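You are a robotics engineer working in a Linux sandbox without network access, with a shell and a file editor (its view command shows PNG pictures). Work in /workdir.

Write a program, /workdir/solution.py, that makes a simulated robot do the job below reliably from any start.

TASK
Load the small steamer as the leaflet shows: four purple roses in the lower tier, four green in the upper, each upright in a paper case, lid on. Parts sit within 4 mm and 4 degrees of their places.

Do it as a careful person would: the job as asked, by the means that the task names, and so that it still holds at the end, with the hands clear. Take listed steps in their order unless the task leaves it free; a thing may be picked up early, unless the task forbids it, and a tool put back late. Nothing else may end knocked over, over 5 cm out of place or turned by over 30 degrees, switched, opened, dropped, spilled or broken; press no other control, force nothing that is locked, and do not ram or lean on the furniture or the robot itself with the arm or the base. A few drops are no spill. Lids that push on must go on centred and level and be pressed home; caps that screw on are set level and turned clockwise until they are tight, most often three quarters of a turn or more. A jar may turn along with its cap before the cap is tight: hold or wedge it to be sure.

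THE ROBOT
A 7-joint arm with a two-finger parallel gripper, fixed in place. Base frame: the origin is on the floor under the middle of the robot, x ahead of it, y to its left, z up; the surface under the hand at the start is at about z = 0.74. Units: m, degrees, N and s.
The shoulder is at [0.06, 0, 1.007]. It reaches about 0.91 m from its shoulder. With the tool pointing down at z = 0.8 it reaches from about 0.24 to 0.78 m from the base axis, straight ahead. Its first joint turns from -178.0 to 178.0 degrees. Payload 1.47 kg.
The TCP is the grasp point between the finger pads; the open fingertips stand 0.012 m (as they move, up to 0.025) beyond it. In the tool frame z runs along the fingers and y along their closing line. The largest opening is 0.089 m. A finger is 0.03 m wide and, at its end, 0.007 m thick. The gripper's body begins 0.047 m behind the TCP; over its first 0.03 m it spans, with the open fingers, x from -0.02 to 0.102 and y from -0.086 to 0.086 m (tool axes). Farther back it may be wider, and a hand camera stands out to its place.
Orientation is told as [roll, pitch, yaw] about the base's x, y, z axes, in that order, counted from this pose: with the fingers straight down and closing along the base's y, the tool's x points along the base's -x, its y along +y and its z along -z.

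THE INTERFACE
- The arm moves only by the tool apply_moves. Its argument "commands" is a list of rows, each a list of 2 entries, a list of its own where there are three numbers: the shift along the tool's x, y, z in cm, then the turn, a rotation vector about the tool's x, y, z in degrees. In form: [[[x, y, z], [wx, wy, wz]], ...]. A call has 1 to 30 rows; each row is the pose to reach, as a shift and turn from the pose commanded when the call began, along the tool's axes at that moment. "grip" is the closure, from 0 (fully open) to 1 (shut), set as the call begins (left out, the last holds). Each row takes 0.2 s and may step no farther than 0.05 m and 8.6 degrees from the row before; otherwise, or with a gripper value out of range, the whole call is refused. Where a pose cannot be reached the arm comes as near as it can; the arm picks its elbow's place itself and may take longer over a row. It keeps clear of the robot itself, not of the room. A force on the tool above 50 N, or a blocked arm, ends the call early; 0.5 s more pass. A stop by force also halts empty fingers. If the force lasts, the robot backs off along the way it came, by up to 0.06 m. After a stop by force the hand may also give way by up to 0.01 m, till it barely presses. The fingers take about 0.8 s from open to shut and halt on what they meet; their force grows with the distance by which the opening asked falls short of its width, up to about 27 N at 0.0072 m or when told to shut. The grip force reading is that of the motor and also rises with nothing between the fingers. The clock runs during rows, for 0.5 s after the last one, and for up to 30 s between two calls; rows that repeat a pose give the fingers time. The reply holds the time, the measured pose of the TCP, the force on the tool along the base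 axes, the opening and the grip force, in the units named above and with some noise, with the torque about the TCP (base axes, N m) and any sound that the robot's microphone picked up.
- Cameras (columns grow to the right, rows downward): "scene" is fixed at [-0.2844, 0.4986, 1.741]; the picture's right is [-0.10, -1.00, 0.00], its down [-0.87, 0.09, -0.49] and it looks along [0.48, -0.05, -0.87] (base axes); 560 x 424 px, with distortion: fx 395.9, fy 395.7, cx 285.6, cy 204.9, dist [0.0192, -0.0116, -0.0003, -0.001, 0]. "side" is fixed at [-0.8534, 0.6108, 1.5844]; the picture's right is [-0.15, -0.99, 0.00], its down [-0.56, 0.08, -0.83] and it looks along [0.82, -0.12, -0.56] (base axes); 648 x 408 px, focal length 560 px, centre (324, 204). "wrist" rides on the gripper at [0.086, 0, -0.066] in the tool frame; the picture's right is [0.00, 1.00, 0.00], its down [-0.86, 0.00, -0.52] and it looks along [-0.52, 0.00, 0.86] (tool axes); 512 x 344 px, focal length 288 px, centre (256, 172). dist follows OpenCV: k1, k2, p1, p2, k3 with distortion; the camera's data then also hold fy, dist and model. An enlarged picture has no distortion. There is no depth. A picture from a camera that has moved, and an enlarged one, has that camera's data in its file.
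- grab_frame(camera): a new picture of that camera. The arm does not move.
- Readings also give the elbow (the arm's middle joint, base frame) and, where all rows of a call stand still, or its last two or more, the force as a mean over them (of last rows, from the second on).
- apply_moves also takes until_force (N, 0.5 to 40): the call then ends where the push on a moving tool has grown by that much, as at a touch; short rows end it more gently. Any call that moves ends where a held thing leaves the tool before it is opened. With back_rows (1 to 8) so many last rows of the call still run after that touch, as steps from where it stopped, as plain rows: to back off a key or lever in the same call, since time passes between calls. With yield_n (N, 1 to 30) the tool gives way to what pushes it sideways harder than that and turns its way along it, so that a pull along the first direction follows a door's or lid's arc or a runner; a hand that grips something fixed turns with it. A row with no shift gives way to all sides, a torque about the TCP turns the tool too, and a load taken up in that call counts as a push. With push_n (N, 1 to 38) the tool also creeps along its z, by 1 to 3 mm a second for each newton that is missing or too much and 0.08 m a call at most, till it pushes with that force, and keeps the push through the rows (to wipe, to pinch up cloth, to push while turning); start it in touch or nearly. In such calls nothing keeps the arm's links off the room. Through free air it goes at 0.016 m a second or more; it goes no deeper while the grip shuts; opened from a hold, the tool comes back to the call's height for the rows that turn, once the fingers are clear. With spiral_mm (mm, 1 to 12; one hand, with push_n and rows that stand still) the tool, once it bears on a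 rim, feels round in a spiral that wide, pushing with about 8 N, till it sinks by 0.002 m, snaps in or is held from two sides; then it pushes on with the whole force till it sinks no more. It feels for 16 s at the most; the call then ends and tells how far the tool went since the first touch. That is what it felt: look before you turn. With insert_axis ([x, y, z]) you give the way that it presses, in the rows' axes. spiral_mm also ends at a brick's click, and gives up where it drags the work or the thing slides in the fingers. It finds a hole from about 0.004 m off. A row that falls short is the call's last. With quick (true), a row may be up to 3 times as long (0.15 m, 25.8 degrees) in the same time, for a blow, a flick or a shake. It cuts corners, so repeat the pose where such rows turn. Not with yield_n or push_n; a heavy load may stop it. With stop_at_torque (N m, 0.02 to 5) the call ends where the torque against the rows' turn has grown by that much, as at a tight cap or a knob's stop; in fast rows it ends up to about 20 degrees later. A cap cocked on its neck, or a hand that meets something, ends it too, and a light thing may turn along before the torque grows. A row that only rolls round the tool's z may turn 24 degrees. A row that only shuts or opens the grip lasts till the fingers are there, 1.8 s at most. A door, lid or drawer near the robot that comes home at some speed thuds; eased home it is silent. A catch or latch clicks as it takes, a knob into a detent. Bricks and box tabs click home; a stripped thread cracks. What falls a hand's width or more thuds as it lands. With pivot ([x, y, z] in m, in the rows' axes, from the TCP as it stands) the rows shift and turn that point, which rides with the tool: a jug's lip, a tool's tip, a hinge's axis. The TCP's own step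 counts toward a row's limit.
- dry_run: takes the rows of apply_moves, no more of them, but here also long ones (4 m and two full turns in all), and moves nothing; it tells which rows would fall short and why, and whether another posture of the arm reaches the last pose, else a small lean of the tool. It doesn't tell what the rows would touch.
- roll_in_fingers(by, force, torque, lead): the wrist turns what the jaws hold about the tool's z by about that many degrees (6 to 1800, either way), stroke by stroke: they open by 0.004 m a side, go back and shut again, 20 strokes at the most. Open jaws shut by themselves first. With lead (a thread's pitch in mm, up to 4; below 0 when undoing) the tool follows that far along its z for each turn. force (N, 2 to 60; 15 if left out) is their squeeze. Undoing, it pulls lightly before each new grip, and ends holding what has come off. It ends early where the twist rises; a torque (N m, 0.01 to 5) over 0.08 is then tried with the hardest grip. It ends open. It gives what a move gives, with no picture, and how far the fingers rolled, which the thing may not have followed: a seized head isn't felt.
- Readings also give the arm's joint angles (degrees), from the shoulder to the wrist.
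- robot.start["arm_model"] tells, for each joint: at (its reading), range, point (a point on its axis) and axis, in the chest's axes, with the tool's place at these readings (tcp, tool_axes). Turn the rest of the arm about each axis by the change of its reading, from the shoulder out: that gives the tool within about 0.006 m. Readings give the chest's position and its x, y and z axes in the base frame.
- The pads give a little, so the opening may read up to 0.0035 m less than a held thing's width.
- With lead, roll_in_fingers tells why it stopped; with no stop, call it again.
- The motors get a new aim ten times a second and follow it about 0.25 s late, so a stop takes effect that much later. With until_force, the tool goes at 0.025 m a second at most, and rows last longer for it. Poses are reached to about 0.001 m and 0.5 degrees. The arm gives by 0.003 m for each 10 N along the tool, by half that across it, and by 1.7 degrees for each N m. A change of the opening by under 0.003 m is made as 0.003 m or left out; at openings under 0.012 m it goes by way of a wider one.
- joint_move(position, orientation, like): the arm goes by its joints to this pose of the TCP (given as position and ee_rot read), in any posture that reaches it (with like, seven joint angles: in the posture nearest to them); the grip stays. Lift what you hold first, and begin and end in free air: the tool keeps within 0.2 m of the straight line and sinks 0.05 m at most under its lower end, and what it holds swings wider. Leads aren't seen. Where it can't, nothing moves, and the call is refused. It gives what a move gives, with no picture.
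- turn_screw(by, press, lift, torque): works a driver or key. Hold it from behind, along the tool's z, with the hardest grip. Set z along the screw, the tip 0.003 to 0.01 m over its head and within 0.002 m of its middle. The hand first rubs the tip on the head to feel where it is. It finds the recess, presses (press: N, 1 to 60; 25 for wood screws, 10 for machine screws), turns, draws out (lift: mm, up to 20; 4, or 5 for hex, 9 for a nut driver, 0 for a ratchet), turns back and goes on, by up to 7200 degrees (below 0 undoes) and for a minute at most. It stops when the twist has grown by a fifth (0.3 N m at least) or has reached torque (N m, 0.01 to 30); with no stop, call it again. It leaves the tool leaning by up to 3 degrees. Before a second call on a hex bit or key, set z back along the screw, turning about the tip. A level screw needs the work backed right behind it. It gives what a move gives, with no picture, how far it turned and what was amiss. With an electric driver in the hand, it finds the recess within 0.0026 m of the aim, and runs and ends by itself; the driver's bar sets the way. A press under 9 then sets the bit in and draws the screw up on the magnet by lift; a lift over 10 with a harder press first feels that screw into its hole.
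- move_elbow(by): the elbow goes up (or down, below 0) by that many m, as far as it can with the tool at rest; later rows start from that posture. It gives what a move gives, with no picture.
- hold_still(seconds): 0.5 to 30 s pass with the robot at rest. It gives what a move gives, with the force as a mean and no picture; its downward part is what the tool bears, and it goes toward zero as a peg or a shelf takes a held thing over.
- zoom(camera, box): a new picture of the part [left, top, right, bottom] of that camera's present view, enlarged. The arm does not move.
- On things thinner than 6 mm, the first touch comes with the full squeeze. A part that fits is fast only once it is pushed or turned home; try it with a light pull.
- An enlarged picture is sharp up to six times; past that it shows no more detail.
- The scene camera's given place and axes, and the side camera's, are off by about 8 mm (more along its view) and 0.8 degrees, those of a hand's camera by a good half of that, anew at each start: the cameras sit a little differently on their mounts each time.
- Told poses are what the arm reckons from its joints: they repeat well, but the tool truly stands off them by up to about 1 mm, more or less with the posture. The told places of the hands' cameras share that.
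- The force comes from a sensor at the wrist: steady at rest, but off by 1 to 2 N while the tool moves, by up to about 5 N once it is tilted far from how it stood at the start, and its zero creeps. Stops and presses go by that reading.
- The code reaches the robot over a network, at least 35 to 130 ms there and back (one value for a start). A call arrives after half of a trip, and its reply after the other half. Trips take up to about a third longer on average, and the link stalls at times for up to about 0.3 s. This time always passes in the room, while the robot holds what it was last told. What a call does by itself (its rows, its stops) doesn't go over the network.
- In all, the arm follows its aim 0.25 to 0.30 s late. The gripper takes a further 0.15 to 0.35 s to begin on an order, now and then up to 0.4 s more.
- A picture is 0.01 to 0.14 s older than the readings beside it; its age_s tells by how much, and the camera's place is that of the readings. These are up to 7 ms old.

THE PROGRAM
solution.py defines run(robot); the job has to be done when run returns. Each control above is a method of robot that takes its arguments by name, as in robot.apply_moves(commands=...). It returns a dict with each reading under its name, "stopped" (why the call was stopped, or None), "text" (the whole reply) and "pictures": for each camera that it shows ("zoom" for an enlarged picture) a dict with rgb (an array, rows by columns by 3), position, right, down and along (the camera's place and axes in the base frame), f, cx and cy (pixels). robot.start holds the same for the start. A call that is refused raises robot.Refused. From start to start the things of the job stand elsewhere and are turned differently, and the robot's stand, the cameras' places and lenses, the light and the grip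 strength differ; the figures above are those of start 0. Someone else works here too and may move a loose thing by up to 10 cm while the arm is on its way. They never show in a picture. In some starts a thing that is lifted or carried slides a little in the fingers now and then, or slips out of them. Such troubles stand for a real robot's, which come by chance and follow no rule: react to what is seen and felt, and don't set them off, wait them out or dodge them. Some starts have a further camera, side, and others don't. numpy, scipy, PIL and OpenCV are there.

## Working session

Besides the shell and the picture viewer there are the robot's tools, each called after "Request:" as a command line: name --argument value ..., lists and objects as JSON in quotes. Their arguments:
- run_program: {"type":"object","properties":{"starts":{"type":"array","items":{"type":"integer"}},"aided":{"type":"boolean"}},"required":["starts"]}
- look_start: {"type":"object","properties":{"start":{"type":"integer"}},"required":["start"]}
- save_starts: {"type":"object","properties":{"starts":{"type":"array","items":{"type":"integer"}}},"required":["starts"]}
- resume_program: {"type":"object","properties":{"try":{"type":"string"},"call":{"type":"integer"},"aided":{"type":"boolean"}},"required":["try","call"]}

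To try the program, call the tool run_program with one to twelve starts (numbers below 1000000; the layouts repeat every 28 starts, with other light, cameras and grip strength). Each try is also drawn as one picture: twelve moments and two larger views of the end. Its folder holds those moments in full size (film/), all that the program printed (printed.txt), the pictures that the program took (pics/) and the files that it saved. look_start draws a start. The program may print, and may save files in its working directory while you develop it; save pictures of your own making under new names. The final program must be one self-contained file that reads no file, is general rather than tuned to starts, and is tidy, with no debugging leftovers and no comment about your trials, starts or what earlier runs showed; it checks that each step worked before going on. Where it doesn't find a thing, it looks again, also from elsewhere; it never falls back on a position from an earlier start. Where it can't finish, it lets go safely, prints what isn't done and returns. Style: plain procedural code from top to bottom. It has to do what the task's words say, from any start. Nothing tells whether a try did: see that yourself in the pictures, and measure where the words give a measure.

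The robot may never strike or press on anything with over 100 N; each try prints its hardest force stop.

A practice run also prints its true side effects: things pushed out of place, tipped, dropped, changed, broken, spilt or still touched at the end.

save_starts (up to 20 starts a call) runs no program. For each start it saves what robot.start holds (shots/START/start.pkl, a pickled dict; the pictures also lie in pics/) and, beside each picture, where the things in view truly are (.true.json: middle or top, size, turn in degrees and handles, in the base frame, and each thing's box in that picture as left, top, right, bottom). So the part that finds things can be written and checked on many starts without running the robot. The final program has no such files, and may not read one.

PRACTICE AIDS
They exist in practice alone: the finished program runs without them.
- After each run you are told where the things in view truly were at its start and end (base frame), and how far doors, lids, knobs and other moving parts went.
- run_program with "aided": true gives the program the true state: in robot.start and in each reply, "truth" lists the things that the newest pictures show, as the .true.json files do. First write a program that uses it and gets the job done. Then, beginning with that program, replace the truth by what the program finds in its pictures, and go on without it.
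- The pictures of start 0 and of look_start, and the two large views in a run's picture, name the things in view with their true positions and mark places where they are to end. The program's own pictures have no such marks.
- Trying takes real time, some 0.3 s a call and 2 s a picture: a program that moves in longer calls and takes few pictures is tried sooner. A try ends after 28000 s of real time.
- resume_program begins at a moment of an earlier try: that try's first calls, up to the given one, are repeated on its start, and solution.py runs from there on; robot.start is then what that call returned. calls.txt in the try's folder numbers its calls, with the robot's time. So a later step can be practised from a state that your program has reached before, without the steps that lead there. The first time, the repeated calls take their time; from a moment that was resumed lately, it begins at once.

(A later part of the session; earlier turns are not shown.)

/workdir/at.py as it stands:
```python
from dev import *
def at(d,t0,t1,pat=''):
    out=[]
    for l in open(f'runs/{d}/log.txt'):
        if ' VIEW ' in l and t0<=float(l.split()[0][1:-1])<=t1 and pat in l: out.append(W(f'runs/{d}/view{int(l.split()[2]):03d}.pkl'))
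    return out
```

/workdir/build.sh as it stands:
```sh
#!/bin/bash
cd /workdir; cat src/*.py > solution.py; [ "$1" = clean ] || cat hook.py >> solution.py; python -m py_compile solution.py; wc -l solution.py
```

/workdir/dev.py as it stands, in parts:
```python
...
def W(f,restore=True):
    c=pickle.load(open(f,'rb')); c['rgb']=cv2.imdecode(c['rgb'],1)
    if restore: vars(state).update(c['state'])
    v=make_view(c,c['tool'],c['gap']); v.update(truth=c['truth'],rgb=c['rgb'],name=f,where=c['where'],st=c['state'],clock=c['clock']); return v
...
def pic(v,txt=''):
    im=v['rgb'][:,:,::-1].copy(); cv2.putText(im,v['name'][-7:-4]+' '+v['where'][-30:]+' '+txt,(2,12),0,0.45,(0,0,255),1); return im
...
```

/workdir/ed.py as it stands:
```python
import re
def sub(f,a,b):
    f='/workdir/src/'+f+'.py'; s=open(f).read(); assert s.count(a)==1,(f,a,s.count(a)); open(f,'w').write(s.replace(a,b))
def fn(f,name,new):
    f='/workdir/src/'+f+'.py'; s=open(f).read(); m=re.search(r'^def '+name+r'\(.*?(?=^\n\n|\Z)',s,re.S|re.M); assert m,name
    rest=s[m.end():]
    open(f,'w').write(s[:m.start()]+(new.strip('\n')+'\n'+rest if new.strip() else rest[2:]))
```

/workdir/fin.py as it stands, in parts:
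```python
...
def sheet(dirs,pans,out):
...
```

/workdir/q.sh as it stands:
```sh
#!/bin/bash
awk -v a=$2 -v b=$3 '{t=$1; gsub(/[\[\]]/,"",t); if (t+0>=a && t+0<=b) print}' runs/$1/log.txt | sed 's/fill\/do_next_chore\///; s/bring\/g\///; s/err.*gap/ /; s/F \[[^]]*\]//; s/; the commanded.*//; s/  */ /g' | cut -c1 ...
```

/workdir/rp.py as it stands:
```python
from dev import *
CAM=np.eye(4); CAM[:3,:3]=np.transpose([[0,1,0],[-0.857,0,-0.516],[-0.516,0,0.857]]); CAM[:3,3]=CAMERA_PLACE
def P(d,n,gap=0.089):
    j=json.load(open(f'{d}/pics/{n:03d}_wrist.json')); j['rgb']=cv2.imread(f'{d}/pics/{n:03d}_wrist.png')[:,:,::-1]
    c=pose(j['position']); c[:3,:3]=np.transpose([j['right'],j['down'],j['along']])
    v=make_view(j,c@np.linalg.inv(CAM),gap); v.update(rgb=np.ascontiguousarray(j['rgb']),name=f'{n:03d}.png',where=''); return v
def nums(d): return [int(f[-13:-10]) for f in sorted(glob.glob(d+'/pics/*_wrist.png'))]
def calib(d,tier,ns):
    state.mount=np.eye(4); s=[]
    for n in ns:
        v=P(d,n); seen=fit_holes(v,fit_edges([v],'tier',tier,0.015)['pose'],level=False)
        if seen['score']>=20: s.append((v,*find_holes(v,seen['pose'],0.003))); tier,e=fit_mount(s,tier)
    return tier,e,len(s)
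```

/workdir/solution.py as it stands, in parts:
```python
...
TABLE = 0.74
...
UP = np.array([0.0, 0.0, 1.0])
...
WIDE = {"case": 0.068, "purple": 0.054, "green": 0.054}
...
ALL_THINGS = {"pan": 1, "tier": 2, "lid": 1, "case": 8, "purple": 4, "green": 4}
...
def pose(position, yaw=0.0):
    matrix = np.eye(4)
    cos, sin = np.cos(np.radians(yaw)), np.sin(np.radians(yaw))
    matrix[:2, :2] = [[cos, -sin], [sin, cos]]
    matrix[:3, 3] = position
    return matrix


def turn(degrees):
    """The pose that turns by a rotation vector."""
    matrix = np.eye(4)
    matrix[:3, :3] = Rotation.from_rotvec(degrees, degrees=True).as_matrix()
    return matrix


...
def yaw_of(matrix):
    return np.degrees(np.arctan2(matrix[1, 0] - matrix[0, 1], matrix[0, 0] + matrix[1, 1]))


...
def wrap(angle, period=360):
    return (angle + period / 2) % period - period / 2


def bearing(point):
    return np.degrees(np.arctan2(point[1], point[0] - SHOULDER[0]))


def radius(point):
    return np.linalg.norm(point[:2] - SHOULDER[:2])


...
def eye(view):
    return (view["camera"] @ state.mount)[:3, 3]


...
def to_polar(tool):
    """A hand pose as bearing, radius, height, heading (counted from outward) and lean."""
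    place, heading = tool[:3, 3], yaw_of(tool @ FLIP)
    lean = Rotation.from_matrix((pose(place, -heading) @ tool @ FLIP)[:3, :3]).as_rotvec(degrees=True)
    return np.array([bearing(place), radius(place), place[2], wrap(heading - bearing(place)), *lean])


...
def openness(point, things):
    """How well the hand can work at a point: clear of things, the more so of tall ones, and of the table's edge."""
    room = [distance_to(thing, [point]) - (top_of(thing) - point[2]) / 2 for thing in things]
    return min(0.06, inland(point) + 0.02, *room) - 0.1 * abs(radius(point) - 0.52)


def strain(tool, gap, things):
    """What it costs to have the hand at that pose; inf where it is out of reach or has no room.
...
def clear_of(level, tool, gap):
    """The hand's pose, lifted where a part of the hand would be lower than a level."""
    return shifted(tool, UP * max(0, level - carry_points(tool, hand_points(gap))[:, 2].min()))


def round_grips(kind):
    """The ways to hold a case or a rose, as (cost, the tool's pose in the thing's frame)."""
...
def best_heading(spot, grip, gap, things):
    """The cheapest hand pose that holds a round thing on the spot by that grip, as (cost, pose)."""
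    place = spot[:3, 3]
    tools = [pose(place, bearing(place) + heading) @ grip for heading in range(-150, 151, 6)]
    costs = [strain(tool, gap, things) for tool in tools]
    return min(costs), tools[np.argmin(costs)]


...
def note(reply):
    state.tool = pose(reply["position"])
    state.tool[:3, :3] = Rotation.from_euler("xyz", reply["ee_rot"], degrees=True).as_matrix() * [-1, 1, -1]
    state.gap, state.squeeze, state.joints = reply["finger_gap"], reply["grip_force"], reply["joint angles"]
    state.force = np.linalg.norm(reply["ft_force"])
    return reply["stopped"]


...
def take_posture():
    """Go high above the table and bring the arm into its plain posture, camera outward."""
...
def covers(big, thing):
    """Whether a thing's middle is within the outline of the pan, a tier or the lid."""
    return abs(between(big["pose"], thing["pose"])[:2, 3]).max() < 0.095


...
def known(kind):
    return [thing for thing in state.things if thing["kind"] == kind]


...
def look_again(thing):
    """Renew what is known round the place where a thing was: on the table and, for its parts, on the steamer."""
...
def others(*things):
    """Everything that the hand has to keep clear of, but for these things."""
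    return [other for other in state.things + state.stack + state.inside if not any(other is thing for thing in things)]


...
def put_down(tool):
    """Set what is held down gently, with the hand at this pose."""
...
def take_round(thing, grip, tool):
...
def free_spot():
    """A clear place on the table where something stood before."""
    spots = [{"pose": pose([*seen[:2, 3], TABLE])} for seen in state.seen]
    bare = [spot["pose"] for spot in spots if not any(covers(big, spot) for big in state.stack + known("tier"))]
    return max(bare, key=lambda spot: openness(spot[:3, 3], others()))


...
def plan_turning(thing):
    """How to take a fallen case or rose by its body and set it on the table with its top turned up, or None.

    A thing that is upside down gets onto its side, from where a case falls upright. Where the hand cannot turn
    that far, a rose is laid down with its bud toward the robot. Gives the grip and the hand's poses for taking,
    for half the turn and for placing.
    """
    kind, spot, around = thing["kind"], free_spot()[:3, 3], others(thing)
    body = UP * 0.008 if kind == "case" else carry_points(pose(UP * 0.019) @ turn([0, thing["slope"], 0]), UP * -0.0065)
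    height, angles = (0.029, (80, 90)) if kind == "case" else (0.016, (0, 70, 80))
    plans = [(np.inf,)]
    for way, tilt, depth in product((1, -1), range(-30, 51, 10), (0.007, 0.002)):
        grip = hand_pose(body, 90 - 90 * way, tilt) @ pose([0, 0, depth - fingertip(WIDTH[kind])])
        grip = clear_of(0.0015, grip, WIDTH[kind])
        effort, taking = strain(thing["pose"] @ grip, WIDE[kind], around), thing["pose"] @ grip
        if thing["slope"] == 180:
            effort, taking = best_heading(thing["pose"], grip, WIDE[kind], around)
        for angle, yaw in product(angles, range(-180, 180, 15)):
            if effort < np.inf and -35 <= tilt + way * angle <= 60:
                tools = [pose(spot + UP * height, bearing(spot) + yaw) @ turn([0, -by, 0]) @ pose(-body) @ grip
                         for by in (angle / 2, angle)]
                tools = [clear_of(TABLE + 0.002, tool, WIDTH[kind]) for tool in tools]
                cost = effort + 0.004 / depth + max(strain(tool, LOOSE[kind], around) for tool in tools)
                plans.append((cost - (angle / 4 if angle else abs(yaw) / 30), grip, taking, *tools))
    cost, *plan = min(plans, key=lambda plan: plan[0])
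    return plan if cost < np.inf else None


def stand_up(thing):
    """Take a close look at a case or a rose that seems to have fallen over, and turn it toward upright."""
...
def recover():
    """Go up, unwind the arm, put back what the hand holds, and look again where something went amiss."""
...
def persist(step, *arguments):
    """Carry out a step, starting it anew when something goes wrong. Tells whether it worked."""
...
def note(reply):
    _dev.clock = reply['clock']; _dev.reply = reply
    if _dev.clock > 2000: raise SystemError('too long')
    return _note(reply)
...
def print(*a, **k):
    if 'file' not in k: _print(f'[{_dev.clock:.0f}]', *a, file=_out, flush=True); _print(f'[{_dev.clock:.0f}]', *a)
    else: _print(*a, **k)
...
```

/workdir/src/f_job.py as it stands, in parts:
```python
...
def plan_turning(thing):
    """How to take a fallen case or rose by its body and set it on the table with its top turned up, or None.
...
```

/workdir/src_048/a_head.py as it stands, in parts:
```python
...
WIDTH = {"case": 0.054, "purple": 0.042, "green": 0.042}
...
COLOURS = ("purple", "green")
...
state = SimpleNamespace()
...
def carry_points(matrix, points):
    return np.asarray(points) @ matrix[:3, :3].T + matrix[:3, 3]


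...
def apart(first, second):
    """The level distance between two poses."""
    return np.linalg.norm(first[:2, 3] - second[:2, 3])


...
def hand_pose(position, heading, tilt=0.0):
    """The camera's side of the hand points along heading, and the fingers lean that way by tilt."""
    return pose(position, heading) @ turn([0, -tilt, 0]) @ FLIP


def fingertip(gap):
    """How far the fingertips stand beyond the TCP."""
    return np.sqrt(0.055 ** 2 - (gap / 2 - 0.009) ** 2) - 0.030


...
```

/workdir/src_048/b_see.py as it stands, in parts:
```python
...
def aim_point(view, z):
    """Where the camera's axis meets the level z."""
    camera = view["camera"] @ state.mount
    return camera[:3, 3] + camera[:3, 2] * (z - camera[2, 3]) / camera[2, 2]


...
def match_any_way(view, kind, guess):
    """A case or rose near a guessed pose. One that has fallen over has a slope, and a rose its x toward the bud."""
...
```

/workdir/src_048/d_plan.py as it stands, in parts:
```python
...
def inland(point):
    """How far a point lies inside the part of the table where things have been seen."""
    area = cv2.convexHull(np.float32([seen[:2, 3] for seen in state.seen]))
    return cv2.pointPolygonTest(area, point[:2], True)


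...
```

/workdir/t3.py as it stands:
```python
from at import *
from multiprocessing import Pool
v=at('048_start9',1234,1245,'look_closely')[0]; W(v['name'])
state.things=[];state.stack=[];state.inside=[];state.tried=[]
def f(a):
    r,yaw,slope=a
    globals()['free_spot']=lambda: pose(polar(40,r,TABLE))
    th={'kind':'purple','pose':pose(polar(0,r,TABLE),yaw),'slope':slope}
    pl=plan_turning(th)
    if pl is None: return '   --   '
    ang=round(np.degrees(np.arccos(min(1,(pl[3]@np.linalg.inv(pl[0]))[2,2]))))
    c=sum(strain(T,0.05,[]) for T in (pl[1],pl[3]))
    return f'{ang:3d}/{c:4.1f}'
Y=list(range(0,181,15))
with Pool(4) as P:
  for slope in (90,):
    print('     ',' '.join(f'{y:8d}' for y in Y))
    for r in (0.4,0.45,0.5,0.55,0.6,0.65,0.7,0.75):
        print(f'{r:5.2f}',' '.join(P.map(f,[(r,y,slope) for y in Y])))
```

```bash
cd /workdir; for r in $(ls runs | awk -F_ '!s[$1]++' | sed -n '28,42p'); do echo "$r $(grep -h '^CLOSED' runs/$r/solution.py | cut -c1-70) | $(grep -c . runs/$r/solution.py) | $(tail -25 runs/$r/solution.py | grep -h 'set_gap\|CLOSED' | tr -s ' ' | tr '\n' ';' | cut -c1-260)"; done; ls x*.py; head -40 x7.py x8.py 2>/dev/null
```

```text
030_start60 CLOSED = {"case": 0.0495, "purple": 0.0375, "green": 0.0375, "tier": 0 | 1071 | 
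031_start70  | 7 | 
032_start70 CLOSED = {"case": 0.0495, "purple": 0.0375, "green": 0.0375, "tier": 0 | 1085 | 
033_start68  | 2 | 
034_start64 CLOSED = {"case": 0.0495, "purple": 0.0375, "green": 0.0375, "tier": 0 | 1099 |  set_gap(start); t0 = robot.hold_still(seconds=1)["clock"]; set_gap(0.06); settle(tool);
035_start68 CLOSED = {"case": 0.0495, "purple": 0.0375, "green": 0.0375, "tier": 0 | 1098 |  set_gap(start); t0 = robot.hold_still(seconds=1)["clock"]; set_gap(0.06); settle(tool);
036_start28 CLOSED = {"case": 0.0495, "purple": 0.0375, "green": 0.0375, "tier": 0 | 1104 |  set_gap(0.054); R["w"].append(width(kind)); rec.append(R); pickle.dump(rec, open("rec.pk", "wb")); rise();
037_start28 CLOSED = {"case": 0.0495, "purple": 0.0375, "green": 0.0375, "tier": 0 | 1094 |  set_gap(0.06); rise();
038_start62 CLOSED = {"case": 0.0495, "purple": 0.0395, "green": 0.0395, "tier": 0 | 1142 | 
039_start1 CLOSED = {"case": 0.0495, "purple": 0.0395, "green": 0.0395, "tier": 0 | 1233 |  set_gap(LOOSE[state.held["kind"]]); set_gap(0); check_hold();
040_start11 CLOSED = {"case": 0.0495, "purple": 0.0395, "green": 0.0395, "tier": 0 | 1244 |  move(shifted(state.tool, np.array([*_dev.rng.uniform(-0.006, 0.006, 2), 0.0 if _dev.rng.random() < 0.4 else 0.01]))); set_gap(LOOSE[state.held["kind"]]); set_gap(0); check_hold();
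041_start66 CLOSED = {"case": 0.0495, "purple": 0.0395, "green": 0.0395, "tier": 0 | 1210 | 
042_start86 CLOSED = {"case": 0.0495, "purple": 0.0395, "green": 0.0395, "tier": 0 | 1159 | 
043_start100 CLOSED = {"case": 0.0495, "purple": 0.0395, "green": 0.0395, "tier": 0 | 1159 | 
044_start106 CLOSED = {"case": 0.0495, "purple": 0.0395, "green": 0.0395, "tier": 0 | 1159 | 
x1.py
x10.py
x2.py
x3.py
x4.py
x5.py
x6.py
x7.py
x8.py
x9.py
==> x7.py <==
from dev import *
import re
worst=0
for d in sorted(glob.glob('runs/041*')):
    log=open(d+'/log.txt').read()
    nums=[int(n) for n in re.findall(r'VIEW (\d+) \S*measure/look_at',log)]
    out=[]
    for a,b in zip(nums[::2],nums[1::2]):
        vs=[W(f'{d}/view{n:03d}.pkl') for n in (a,b)]
        aim=aim_point(vs[0],TABLE+0.03)
        t=min([t for t in state.things if t['kind'] in('pan','tier','lid')],key=lambda t:np.linalg.norm(t['pose'][:2,3]-aim[:2]))
        old=fit_edges(vs,t['kind'],fit_edges(vs,t['kind'],t['pose'],0.012)['pose'],0.006)['pose']
        res=[]
        for y in (0,90):
            it=iter(vs); measure.__globals__['look_at']=lambda *a,**k: next(it)
            u=dict(t,pose=t['pose']@pose([0,0,0],y)); measure(u)
            res.append(f"{apart(u['pose'],old)*1000:.1f}mm/{wrap(yaw_of(u['pose'])-yaw_of(old),90 if t['kind']=='lid' else 180):.1f}")
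        out.append(t['kind']+' '+' '.join(res))
    print(d[5:],out,flush=True)
print(free_spot()[:3,3])

==> x8.py <==
from rp import *
def upturned_map(view, plane, half, step):
    spot = offsets(0.026, step)
    half += spot.real.max()
    slope = slope_of(flatten(view, view["grey"], plane, half, step))
    slope *= flatten(view, view["free"], plane, half, step) / np.hypot(abs(slope), 40 * step)
    ring, disc = abs(abs(spot) - 0.024) < 0.001, abs(spot) < 0.02
    return -correlate(slope, ring * np.exp(1j * np.angle(spot)) / ring.sum()) - correlate(abs(slope), disc / disc.sum())
if __name__=='__main__':
    d='runs/044_start107'; N=nums(d); state.mount=np.eye(4)
    calib(d,pose([0.631,0.324,0.74],92),N[2:8])
    C=pose([0.543,0.176,0.74])
    for n in (444,447,534,537,583,404,430,461,406,408,402):
        v=P(d,n); o,s=summit(upturned_map(v,C@pose(UP*0.017),0.01,0.001)); print(n,round(float(s),2),o,end=' | ')
    print(); top=[]
    for d in sorted(glob.glob('runs/041*'))[:8]:
        for k,v in enumerate(views(d)):
            w=v['where']
            if not('search' in w or 'inspect' in w or 'look_again' in w) or np.allclose(state.mount,np.eye(4)): continue
            z=state.stack[-1]['pose'][2,3]+FLOOR if 'inspect' in w else TABLE
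            pl=pose(aim_point(v,z+0.017))
            for s,sp in peaks(upturned_map(v,pl,0.07 if 'inspect' in w else 0.3,0.001),0.001,0.03,0.3,4):
                g=pl@pose(sp-UP*0.017); top.append((round(float(s),2),round(float(match_round(v,'case',g,0.008)['score']),2),round(np.linalg.norm(eye(v)-g[:3,3]),2),v['name'][9:],w[-18:],g[:2,3].round(2).tolist()))
    top.sort(reverse=True); print(len(top))
    for t in top[:6]: print(t)
    print('--- no rim'); 
    for t in [t for t in top if t[1]<MATCH][:10]: print(t)
```

```bash
cd /workdir; cat > x11.py <<'E'


_fill = fill
def _tip_over(rose, yaw):
    grip = round_grips(rose["kind"])[-1][1]
    cost, tool = best_heading(rose["pose"], grip, WIDE[rose["kind"]], others(rose))
    take_round(rose, grip, tool)
    spot = free_spot()[:3, 3]; plans = []
    for h in range(-180, 180, 15):
        T = clear_of(TABLE + 0.003, pose(spot + UP * 0.02, bearing(spot) + h) @ turn([0, 80, 0]) @ pose(-UP * 0.0115) @ grip, 0.042)
        plans.append((strain(T, 0.048, others()) + abs(wrap(h - yaw)) / 10, T))
    c, T = min(plans, key=lambda p: p[0]); print("tip", round(c, 1), to_polar(T))
    look_again(put_down(T))
def run(robot):
    vars(state).update(robot=robot, mount=np.eye(4), held=None, things=[], stack=[], inside=[], seen=[], shades=[], doubts=[], tried=[])
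    note(robot.start); take_posture()
    persist(calibrate); persist(search, ALL_THINGS); persist(measure_pan)
    for kind, yaw in (("purple", 180), ("green", 180), ("purple", 0)):
        rose = sorted(known(kind), key=lambda t: radius(t["pose"][:3, 3]))[-1]
        try: _tip_over(rose, yaw)
        except Trouble as t: print("tip failed", t)
        for k in range(5):
            try:
                recover()
                fallen = [t for t in known(kind) if "slope" in t]
                if not fallen: print("upright", len(known(kind))); break
                t = fallen[0]; p = t["pose"][:3, 3]
                print("stand_up", t["slope"], round(radius(p), 2), round(wrap(yaw_of(t["pose"]) - bearing(p))))
                stand_up(t)
            except Trouble as t: print("Setback", t)
E
./build.sh; cat x11.py >> solution.py
```

```text
1648 solution.py
```

Request:
run_program --starts '[8,9,13]' --aided true

```text
start 8: the program ran to its end; ended at 406 s after 187 calls; force stops 0; side effects: none; picture: runs/049_start8/film.png
truly, at the start (base frame, m): small steamer pan middle [0.555, 0.513, 0.77], turned 134.0 degrees; small steamer tier middle [0.347, 0.678, 0.776], turned -51.0 degrees; paper case middle [0.284, 0.457, 0.748], turned -90.0 degrees; purple dough rose middle [0.622, 0.136, 0.758], turned -2.0 degrees; paper case middle [0.187, 0.492, 0.748], turned -42.0 degrees; purple dough rose middle [0.518, 0.216, 0.758], turned 68.0 degrees; paper case middle [0.16, 0.577, 0.748], turned -27.0 degrees; purple dough rose middle [0.516, 0.112, 0.758], turned 107.0 degrees; paper case middle [0.183, 0.811, 0.748], turned -120.0 degrees; purple dough rose middle [0.741, -0.046, 0.758], turned 42.0 degrees; small steamer tier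 middle [0.704, 0.324, 0.776], turned 40.0 degrees; paper case middle [0.239, 0.361, 0.748], turned 58.0 degrees; green dough rose middle [0.422, 0.157, 0.758], turned 130.0 degrees; paper case middle [0.067, 0.702, 0.748], turned 124.0 degrees; green dough rose middle [0.705, 0.114, 0.758], turned 71.0 degrees; paper case middle [0.052, 0.57, 0.748], turned -131.0 degrees
truly, at the end (base frame, m): small steamer pan middle [0.555, 0.513, 0.77], turned 134.0 degrees; small steamer tier middle [0.347, 0.678, 0.776], turned -51.0 degrees; paper case middle [0.284, 0.457, 0.748], turned -90.0 degrees; purple dough rose middle [0.622, 0.136, 0.758], turned -2.0 degrees; paper case middle [0.187, 0.492, 0.748], turned -42.0 degrees; purple dough rose middle [0.518, 0.216, 0.758], turned 68.0 degrees; paper case middle [0.16, 0.577, 0.748], turned -27.0 degrees; purple dough rose middle [0.516, 0.112, 0.758], turned 107.0 degrees; paper case middle [0.183, 0.811, 0.748], turned -120.0 degrees; purple dough rose middle [0.731, -0.048, 0.758], turned 55.0 degrees; small steamer tier middle [0.704, 0.324, 0.776], turned 40.0 degrees; paper case middle [0.239, 0.361, 0.748], turned 58.0 degrees; green dough rose middle [0.422, 0.157, 0.758], turned 130.0 degrees; paper case middle [0.067, 0.702, 0.748], turned 124.0 degrees; green dough rose middle [0.705, 0.114, 0.758], turned 71.0 degrees; paper case middle [0.052, 0.57, 0.748], turned -131.0 degrees
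[78] tip 6.2 [  -4.53    0.67    0.78 -133.96    0.     30.     -0.  ]
[110] stand_up 112 0.68 -135
[128] stand_up 112 0.67 -136
[148] stand_up 90 0.69 -132
[199] upright 4
[218] tip 10.5 [   1.09    0.69    0.78 -103.62    0.     30.     -0.  ]
[246] stand_up 90 0.69 -102
[264] stand_up 90 0.7 -103
[313] stand_up 180 0.64 180
[316] upright 4
[331] tip 11.3 [  1.13   0.7    0.78 -88.58   0.    30.    -0.  ]
[358] stand_up 90 0.7 -92
[406] upright 4

start 9: the program ran to its end; ended at 423 s after 184 calls; force stops 0; side effects: none; picture: runs/049_start9/film.png
truly, at the start (base frame, m): small steamer pan middle [0.525, 0.417, 0.77], turned -43.0 degrees; small steamer tier middle [0.303, 0.758, 0.776], turned -146.0 degrees; paper case middle [0.14, 0.443, 0.748], turned -156.0 degrees; purple dough rose middle [0.582, 0.157, 0.758], turned -146.0 degrees; paper case middle [0.169, 0.539, 0.748], turned 102.0 degrees; purple dough rose middle [0.616, -0.013, 0.758], turned 142.0 degrees; paper case middle [-0.08, 0.637, 0.748], turned -143.0 degrees; purple dough rose middle [0.798, -0.08, 0.758], turned 150.0 degrees; paper case middle [0.092, 0.601, 0.748], turned -7.0 degrees; purple dough rose middle [0.715, 0.066, 0.758], turned -146.0 degrees; small steamer tier middle [0.783, 0.233, 0.776], turned -42.0 degrees; paper case middle [0.204, 0.366, 0.748], turned -33.0 degrees; green dough rose middle [0.519, 0.207, 0.758], turned 23.0 degrees; paper case middle [0.342, 0.516, 0.748], turned -71.0 degrees; green dough rose middle [0.422, 0.156, 0.758], turned 29.0 degrees; paper case middle [0.012, 0.554, 0.748], turned 27.0 degrees
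truly, at the end (base frame, m): small steamer pan middle [0.525, 0.417, 0.77], turned -43.0 degrees; small steamer tier middle [0.303, 0.758, 0.776], turned -146.0 degrees; paper case middle [0.14, 0.443, 0.748], turned -156.0 degrees; purple dough rose middle [0.582, 0.157, 0.758], turned -146.0 degrees; paper case middle [0.169, 0.539, 0.748], turned 102.0 degrees; purple dough rose middle [0.616, -0.013, 0.758], turned 142.0 degrees; paper case middle [-0.08, 0.637, 0.748], turned -143.0 degrees; purple dough rose middle [0.799, -0.083, 0.758], turned -102.0 degrees; paper case middle [0.092, 0.601, 0.748], turned -7.0 degrees; purple dough rose middle [0.715, 0.066, 0.758], turned -146.0 degrees; small steamer tier middle [0.783, 0.233, 0.776], turned -42.0 degrees; paper case middle [0.204, 0.366, 0.748], turned -33.0 degrees; green dough rose middle [0.519, 0.207, 0.758], turned 23.0 degrees; paper case middle [0.342, 0.516, 0.748], turned -71.0 degrees; green dough rose middle [0.422, 0.156, 0.758], turned 29.0 degrees; paper case middle [0.012, 0.554, 0.748], turned 27.0 degrees
[137] tip 5.4 [ -5.36   0.73   0.78 149.32  -0.    30.     0.  ]
[164] stand_up 90 0.74 146
[187] stand_up 90 0.72 123
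[232] upright 4
[250] tip 6.3 [  -0.16    0.79    0.78 -149.37    0.     30.     -0.  ]
[278] stand_up 112 0.79 -150
[328] upright 4
[346] tip 16.3 [  -0.92    0.77    0.78 -134.1    -0.     30.     -0.  ]
[372] stand_up 90 0.78 -139
[423] upright 4

start 13: the program ran to its end; ended at 372 s after 169 calls; force stops 0; side effects: none; picture: runs/049_start13/film.png
truly, at the start (base frame, m): small steamer pan middle [0.475, 0.418, 0.77], turned -57.0 degrees; small steamer tier middle [0.265, 0.592, 0.776], turned -50.0 degrees; paper case middle [-0.036, 0.527, 0.748], turned -84.0 degrees; purple dough rose middle [0.515, 0.08, 0.758], turned -18.0 degrees; paper case middle [0.229, 0.393, 0.748], turned 41.0 degrees; purple dough rose middle [0.479, 0.169, 0.758], turned -25.0 degrees; paper case middle [0.183, 0.808, 0.748], turned -2.0 degrees; purple dough rose middle [0.658, -0.15, 0.758], turned 12.0 degrees; paper case middle [0.112, 0.529, 0.748], turned 17.0 degrees; purple dough rose middle [0.581, 0.037, 0.758], turned -16.0 degrees; small steamer tier middle [0.646, 0.215, 0.776], turned -45.0 degrees; paper case middle [0.158, 0.313, 0.748], turned 70.0 degrees; green dough rose middle [0.534, -0.053, 0.758], turned 31.0 degrees; paper case middle [0.135, 0.406, 0.748], turned -41.0 degrees; green dough rose middle [0.759, 0.07, 0.758], turned 92.0 degrees; paper case middle [0.034, 0.47, 0.748], turned -122.0 degrees
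truly, at the end (base frame, m): small steamer pan middle [0.475, 0.418, 0.77], turned -57.0 degrees; small steamer tier middle [0.265, 0.592, 0.776], turned -50.0 degrees; paper case middle [-0.036, 0.527, 0.748], turned -84.0 degrees; purple dough rose middle [0.515, 0.08, 0.758], turned -18.0 degrees; paper case middle [0.229, 0.393, 0.748], turned 41.0 degrees; purple dough rose middle [0.479, 0.169, 0.758], turned -25.0 degrees; paper case middle [0.183, 0.808, 0.748], turned -2.0 degrees; purple dough rose middle [0.656, -0.162, 0.758], turned 166.0 degrees; paper case middle [0.112, 0.529, 0.748], turned 17.0 degrees; purple dough rose middle [0.581, 0.037, 0.758], turned -16.0 degrees; small steamer tier middle [0.646, 0.215, 0.776], turned -45.0 degrees; paper case middle [0.158, 0.313, 0.748], turned 70.0 degrees; green dough rose middle [0.534, -0.053, 0.758], turned 31.0 degrees; paper case middle [0.135, 0.406, 0.748], turned -41.0 degrees; green dough rose middle [0.636, -0.107, 0.758], turned -57.0 degrees; paper case middle [0.034, 0.47, 0.748], turned -122.0 degrees
[88] tip 6.9 [ -15.24    0.6     0.78 -133.84   -0.     30.      0.  ]
[119] stand_up 90 0.61 -136
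[138] stand_up 90 0.59 -139
[188] upright 4
[206] tip 7.8 [   4.48    0.69    0.78 -118.76   -0.     30.     -0.  ]
[234] stand_up 90 0.7 -125
[279] upright 4
[296] tip 11.1 [  4.31   0.7    0.78 -88.59   0.    30.    -0.  ]
[318] stand_up 180 0.53 -180
[320] stand_up 112 0.7 -94
[372] upright 4
```

```bash
cd /workdir; ./q.sh 049_start8 110 150 | cut -c1-170; ./q.sh 049_start13 119 140 | cut -c1-170
```

```text
[110] look_again/look_at/travel/move 16 p [-3. 0.] [664. 941.] 0.0889 0.1 q [ -3 22 0 104 0 27 0] 
[110] VIEW 15 look_again/look_at
[110] stand_up 112 0.68 -135
[112] stand_up/look_closely/look_at/travel/move 7 p [-5. -0.] [653. 864.] 0.0889 0.1 q [ -4 28 -1 104 1 25 -1] 
[112] VIEW 16 stand_up/look_closely/look_at
[115] stand_up/push_into_open/travel/move 7 p [-8. 23.] [692. 848.] 0.0 20.7 q [ -9 54 3 55 -2 71 -22] 
[119] stand_up/push_into_open/lower/move 7 p [-8. 23.] [692. 774.] 0.0 20.6 q [ -9 59 2 59 -2 62 -22] 
[120] stand_up/push_into_open/lower/move 3 p [-8. 23.] [692. 770.] 0.0 20.3 q [-10 58 2 60 -2 61 -22] 
[122] stand_up/push_into_open/move 4 p [-7. 21.] [685. 770.] 0.0 20.6 q [ -8 57 3 63 -2 60 -20] 
[123] stand_up/push_into_open/move 3 p [-7. 22.] [687. 771.] 0.0 20.6 q [ -9 58 3 62 -2 61 -21] 
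[125] stand_up/push_into_open/look_again/look_at/travel/rise/move 8 p [-7. 22.] [687. 861.] 0.0 20.7 q [ -9 52 3 58 -2 71 -21] 
[128] stand_up/push_into_open/look_again/look_at/travel/move 8 p [-5. -0.] [648. 941.] 0.0889 0.0 q [ -5 19 0 108 0 25 0] 
[128] VIEW 17 stand_up/push_into_open/look_again/look_at
[128] stand_up 112 0.67 -136
[130] stand_up/look_closely/look_at/travel/move 7 p [-4. 0.] [651. 864.] 0.0889 0.0 q [ -4 28 0 105 0 25 0] 
[130] VIEW 18 stand_up/look_closely/look_at
[133] stand_up/push_into_open/travel/move 6 p [-7. -8.] [667. 847.] 0.0 21.0 q [-6 47 -3 68 2 65 7] 
[137] stand_up/push_into_open/lower/move 7 p [-7. -8.] [668. 774.] 0.0 20.5 q [-6 52 -2 71 2 56 6] 
[138] stand_up/push_into_open/lower/move 3 p [-7. -8.] [668. 771.] 0.0 20.7 q [-6 52 -2 72 2 56 7] 
[142] stand_up/push_into_open/move 8 p [ -0. -15.] [686. 770.] 0.0 21.1 q [ 1 57 -2 63 2 60 14] 
[144] stand_up/push_into_open/move 3 p [ -0. -15.] [684. 770.] 0.0 20.0 q [ 1 57 -2 64 2 59 14] 
[146] stand_up/push_into_open/look_again/look_at/travel/rise/move 8 p [ -0. -15.] [684. 861.] 0.0 20.4 q [ 1 51 -2 59 2 70 14] 
[148] stand_up/push_into_open/look_again/look_at/travel/move 8 p [-4. -0.] [656. 943.] 0.0889 0.1 q [ -3 21 -1 103 0 31 0] 
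[148] VIEW 19 stand_up/push_into_open/look_again/look_at
[148] stand_up 90 0.69 -132
[119] look_again/look_at/travel/move 16 p [-13. -0.] [604. 943.] 0.0888 0.0 q [ 1 12 -15 116 7 27 -5] 
[119] VIEW 17 look_again/look_at
[119] stand_up 90 0.61 -136
[121] stand_up/look_closely/look_at/travel/move 7 p [-14. 0.] [594. 865.] 0.0888 0.1 q [ -1 21 -14 113 10 30 -7] 
[121] VIEW 18 stand_up/look_closely/look_at
[124] stand_up/push_into_open/travel/move 9 p [-18. 35.] [630. 849.] 0.0 17.0 q [-11 38 -8 83 6 59 -38] 
[128] stand_up/push_into_open/lower/move 7 p [-17. 35.] [630. 773.] 0.0 16.9 q [-10 45 -9 86 8 51 -40] 
[129] stand_up/push_into_open/lower/move 3 p [-17. 34.] [630. 770.] 0.0 17.1 q [-11 45 -9 86 8 50 -40] 
[132] stand_up/push_into_open/move 6 p [-14. 31.] [603. 770.] 0.0 17.1 q [ -6 40 -9 94 8 46 -36] 
[133] stand_up/push_into_open/move 3 p [-14. 31.] [606. 771.] 0.0 16.9 q [ -7 40 -9 94 8 47 -36] 
[135] stand_up/push_into_open/look_again/look_at/travel/rise/move 8 p [-14. 31.] [606. 861.] 0.0 17.1 q [ -6 32 -10 91 6 58 -35] 
[138] stand_up/push_into_open/look_again/look_at/travel/move 10 p [-14. 0.] [589. 942.] 0.0883 0.1 q [ 1 10 -15 119 6 26 -4] 
[138] VIEW 19 stand_up/push_into_open/look_again/look_at
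[138] stand_up 90 0.59 -139
[140] stand_up/look_closely/look_at/travel/move 7 p [-11. -0.] [575. 866.] 0.0883 0.1 q [ 1 18 -12 118 7 29 -5] 
[140] VIEW 20 stand_up/look_closely/look_at
```

```bash
cd /workdir; cat > t2.py <<'E'
from at import *
ims=[]
for run,t0,t1 in (('049_start8',111,113),('049_start8',129,131),('049_start13',120,122),('049_start9',165,170)):
    v=at(run,t0,t1,'look_closely')[0]; W(v['name']); ims.append(pic(v))
    th=[t for t in state.things if t['kind'] in COLOURS]
    th=min(th,key=lambda t: np.linalg.norm(t['pose'][:2,3]-aim_point(v,TABLE+0.02)[:2]))
    th.pop('slope',None); th.update(match_any_way(v,th['kind'],th['pose']))
    p=th['pose'][:3,3]
    print(run,t0,'slope',th.get('slope'),'r',round(radius(p),3),'bearing',round(bearing(p)),'bud',round(wrap(yaw_of(th['pose'])-bearing(p))), 'near',sorted((round(apart(o['pose'],th['pose']),3),o['kind']) for o in others(th))[:3])
    fs=free_spot(); print(' free',round(radius(fs[:3,3]),3),round(bearing(fs[:3,3])),sorted((round(apart(o['pose'],fs),3),o['kind']) for o in others())[:3], round(inland(fs[:3,3]),3))
    kind='purple'; around=others(th); body=carry_points(pose(UP * 0.019) @ turn([0, th["slope"], 0]), UP * -0.0065)
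    for way in (1,-1):
        row=[]
        for tilt in range(-30,51,10):
            grip = hand_pose(body, 90 - 90 * way, tilt) @ pose([0, 0, 0.007 - fingertip(WIDTH[kind])])
            grip = clear_of(0.0015, grip, WIDTH[kind]); T=th['pose']@grip
            row.append(f"{tilt}:{strain(T,WIDE[kind],around):.1f}")
        print('  way',way,' '.join(row))
    print('  plan',plan_turning(th) is not None)
sheet(ims,4,scale=0.9)
E
python t2.py
```

```text
049_start8 111 slope 112 r 0.677 bearing -5 bud -135 near [(np.float64(0.091), 'green'), (np.float64(0.176), 'green'), (np.float64(0.19), 'green')]
 free 0.508 64 [(np.float64(0.0), 'case'), (np.float64(0.104), 'case'), (np.float64(0.107), 'case')] 0.1
  way 1 -30:1.8 -20:1.8 -10:1.8 0:1.8 10:3.0 20:inf 30:inf 40:inf 50:inf
  way -1 -30:inf -20:inf -10:1.8 0:0.6 10:0.6 20:0.6 30:0.6 40:2.1 50:2.1
  plan False
049_start8 129 slope 112 r 0.675 bearing -4 bud -136 near [(np.float64(0.081), 'green'), (np.float64(0.165), 'green'), (np.float64(0.182), 'green')]
 free 0.508 64 [(np.float64(0.0), 'case'), (np.float64(0.104), 'case'), (np.float64(0.107), 'case')] 0.1
  way 1 -30:1.8 -20:1.8 -10:1.8 0:1.8 10:2.8 20:inf 30:inf 40:inf 50:inf
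  way -1 -30:inf -20:inf -10:1.6 0:0.7 10:0.7 20:0.7 30:0.7 40:2.2 50:2.3
  plan False
049_start13 120 slope 90 r 0.608 bearing -14 bud -136 near [(np.float64(0.15), 'green'), (np.float64(0.152), 'green'), (np.float64(0.2), 'purple')]
 free 0.531 84 [(np.float64(0.006), 'case'), (np.float64(0.098), 'case'), (np.float64(0.127), 'case')] 0.113
  way 1 -30:2.6 -20:1.8 -10:1.8 0:1.8 10:1.8 20:1.8 30:inf 40:inf 50:inf
  way -1 -30:inf -20:0.6 -10:0.6 0:0.6 10:0.6 20:0.6 30:1.4 40:inf 50:inf
  plan False
049_start9 165 slope 90 r 0.738 bearing -6 bud 146 near [(np.float64(0.107), 'green'), (np.float64(0.163), 'purple'), (np.float64(0.189), 'purple')]
 free 0.561 96 [(np.float64(0.014), 'case'), (np.float64(0.104), 'case'), (np.float64(0.113), 'case')] 0.007
  way 1 -30:2.0 -20:2.0 -10:2.3 0:inf 10:inf 20:inf 30:inf 40:inf 50:inf
  way -1 -30:inf -20:inf -10:inf 0:inf 10:0.9 20:0.6 30:0.6 40:1.5 50:inf
  plan False
```

```bash
cd /workdir; cat > e1.py <<'E'
from ed import *
fn('f_job','free_spot','''
def free_spot(*leaving):
    """A clear place on the table where something stood before, or where one of these things is taken away."""
    spots = [{"pose": pose([*seen[:2, 3], TABLE])} for seen in state.seen]
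    bare = [spot["pose"] for spot in spots if not any(covers(big, spot) for big in state.stack + known("tier"))]
    return max(bare, key=lambda spot: openness(spot[:3, 3], others(*leaving)))
''')
sub('f_job','thing["kind"], free_spot()[:3, 3], others(thing)','thing["kind"], free_spot(thing)[:3, 3], others(thing)')
E
python e1.py; ./build.sh clean; awk 'length>120' solution.py; python - <<'E'
import ast,re
s=open('/workdir/solution.py').read(); t=ast.parse(s)
names=[n.name for n in t.body if isinstance(n,(ast.FunctionDef,ast.ClassDef))]+[x.id for n in t.body if isinstance(n,ast.Assign) for tt in n.targets for x in ast.walk(tt) if isinstance(x,ast.Name)]+[a.asname or a.name for n in t.body if isinstance(n,(ast.Import,ast.ImportFrom)) for a in n.names]
print([n for n in names if len(re.findall(r'\b'+n+r'\b',s))<2])
for f in t.body:
    if isinstance(f,ast.FunctionDef):
        st={x.id for x in ast.walk(f) if isinstance(x,ast.Name) and isinstance(x.ctx,ast.Store)}|{a.arg for a in f.args.args}; ld={x.id for x in ast.walk(f) if isinstance(x,ast.Name) and isinstance(x.ctx,ast.Load)}
        if st-ld-{'_'}: print(f.name,st-ld)
E
python -m pyflakes solution.py 2>&1 | head; sed -i 's/globals()\[.free_spot.\]=lambda:/globals()["free_spot"]=lambda *a:/' t3.py; python t3.py; cat fin.py f42.py; cp -r src src_050
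```

```text
1584 solution.py
[]
python3.13: No module named pyflakes
             0       15       30       45       60       75       90      105      120      135      150      165      180
 0.40  80/ 1.3  80/ 1.3  80/ 1.3  80/ 1.4  80/ 1.5  80/ 1.6  80/ 1.7  80/ 1.5  80/ 1.7  70/ 3.4   0/ 1.3   0/ 1.3   0/ 1.2
 0.45  80/ 1.3  80/ 1.3  80/ 1.3  80/ 1.4  80/ 1.5  80/ 1.6  80/ 1.7  80/ 1.5  80/ 1.5  70/ 3.1  70/ 3.7   0/ 1.3   0/ 1.2
 0.50  80/ 1.3  80/ 1.3  80/ 1.3  80/ 1.4  80/ 1.5  80/ 1.6  80/ 1.7  80/ 1.5  80/ 1.4  70/ 2.7  70/ 3.3   0/ 1.3   0/ 1.2
 0.55  80/ 1.3  80/ 1.3  80/ 1.3  80/ 1.4  80/ 1.5  80/ 1.6  80/ 1.7  80/ 1.5  80/ 1.4  80/ 3.2  70/ 3.0   0/ 1.3   0/ 1.2
 0.60  80/ 1.4  80/ 1.4  80/ 1.5  80/ 1.4  80/ 1.5  80/ 1.6  80/ 1.7  80/ 1.5  80/ 1.4  80/ 2.7  80/ 3.7   0/ 1.3   0/ 1.2
 0.65  70/ 1.4  70/ 1.4  70/ 1.5  80/ 2.6  80/ 1.7  80/ 1.6  80/ 1.7  80/ 1.5  80/ 1.4  80/ 2.0  80/ 3.1   0/ 1.3   0/ 1.2
 0.70   0/ 2.0   0/ 2.0   0/ 2.1   0/ 2.1   0/ 2.2  70/ 2.5  80/ 2.1  80/ 1.5  80/ 1.4  80/ 1.5  80/ 3.0   0/ 1.3   0/ 1.3
 0.75   0/ 2.0   0/ 2.0   0/ 2.1   0/ 2.2   0/ 2.2    --       --       --     80/ 1.4  80/ 1.3  80/ 2.8   0/ 1.4   0/ 1.4
import sys,glob,json,cv2,numpy as np
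def err(name,pan,tiers,parts):
    x,y,a=pan; c,s=np.cos(np.radians(a)),np.sin(np.radians(a)); R=np.array([[c,-s],[s,c]])
    slots=np.array([[i,j] for i in(.0398,-.0398) for j in(.0398,-.0398)])@R.T+[x,y]
    P=np.array(parts).reshape(-1,2)/1000; e=np.linalg.norm(P[:,None]-slots,axis=2).min(1)*1000
    T=np.array(tiers).reshape(2,3)
    print(name,'tiers mm',np.hypot(T[:,0]/1000-x,T[:,1]/1000-y).round(4)*1000,'deg',(T[:,2]-a+90)%180-90,'worst case/rose mm %.1f'%e.max(),len(P))
def sheet(dirs,pans,out):
    rows=[]
    for d,(x,y,_) in zip(dirs,pans):
        fs=sorted(glob.glob(d+'/pics/*_wrist.png')); pick={}
        for f in fs:
            j=json.load(open(f[:-3]+'json')); p=np.array(j['position'])+0.22*np.array(j['along'])
            if np.hypot(p[0]-x,p[1]-y)<0.015:
                for k,z in enumerate((0.8045,0.866)):
                    if abs(p[2]-z)<0.012: pick[k]=f
        ims=[cv2.imread(f) for f in (pick[0],pick[1],fs[-1])]
        ims=[cv2.resize(i[:,70:442],None,fx=.72,fy=.72,interpolation=cv2.INTER_AREA) for i in ims]
        im=np.hstack(ims); cv2.putText(im,d.split('start')[1],(2,20),0,0.7,(0,0,255),2); rows.append(im)
    cv2.imwrite(out,np.vstack([np.hstack(rows[i:i+2]) for i in range(0,len(rows),2)]))
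from fin import *
D={
86:((.595,.458,-45),[595,458,-45,596,458,-45],[596,514,595,402,651,457,538,458,538,458,595,513,595,402,651,458,540,459,595,402,651,458,540,459,595,402]),
87:((.733,.076,-95),[735,75,-95,734,75,-95],[777,113,689,40,776,112,770,33,769,31,775,111,690,41,697,119,690,41,699,119,697,119,770,33,769,33]),
88:((.525,.513,-44),[526,514,-44,525,514,136],[525,457,471,513,581,515,528,456,526,569,582,514,527,458,525,568,468,512,525,569,581,514,526,456,468,513]),
89:((.55,.386,-46),[551,386,-46,550,385,-46],[606,386,551,329,550,442,496,386,607,384,551,442,495,384,495,386,550,329,551,329,551,442,551,442,608,385]),
90:((.552,.384,-46),[553,384,134,552,384,134],[551,329,496,386,607,383,551,328,552,329,609,383,554,440,495,385,496,385,552,328,553,440,553,441,496,386]),
91:((.594,.437,-42),[595,437,-42,596,436,-42],[652,440,538,435,651,438,597,381,538,434,593,492,651,439,539,434,539,434,599,381,599,380,591,494,591,492]),
92:((.555,.513,134),[556,514,-45,556,513,-45],[611,515,611,514,500,514,498,514,554,457,556,457,555,568,555,569,555,458,555,457,612,513,611,513,555,569]),
93:((.525,.417,-43),[526,418,137,526,417,-43],[528,362,469,416,524,473,528,360,524,474,583,420,526,361,523,475,469,414,525,473,469,415,469,416,582,420]),
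94:((.615,.021,-87),[615,21,94,615,22,-87],[573,59,571,59,576,-21,656,-15,656,-17,578,-21,656,-15,652,63,571,58,658,-16,578,-20,577,-21,652,63]),
95:((.497,.47,44),[497,470,-135,497,470,45],[495,525,497,414,496,413,441,471,496,526,552,468,552,469,495,527,553,468,496,412,440,469,439,469,496,414]),
96:((.661,-.042,-86),[663,-43,-86,662,-43,-86],[619,-4,618,-4,618,-6,624,-85,625,-84,625,-83,704,-80,704,-79,620,-6,705,-80,699,0,700,0,704,-80]),
97:((.475,.419,-57),[475,419,-57,476,420,123],[421,431,422,431,530,406,463,364,530,409,487,473,462,364,529,408,463,365,421,432,420,430,486,474,488,473])}
for k,v in D.items(): err(k,*v)
sheet([f'runs/042_start{k}' for k in D],[v[0] for v in D.values()],'v/end42.png')
```

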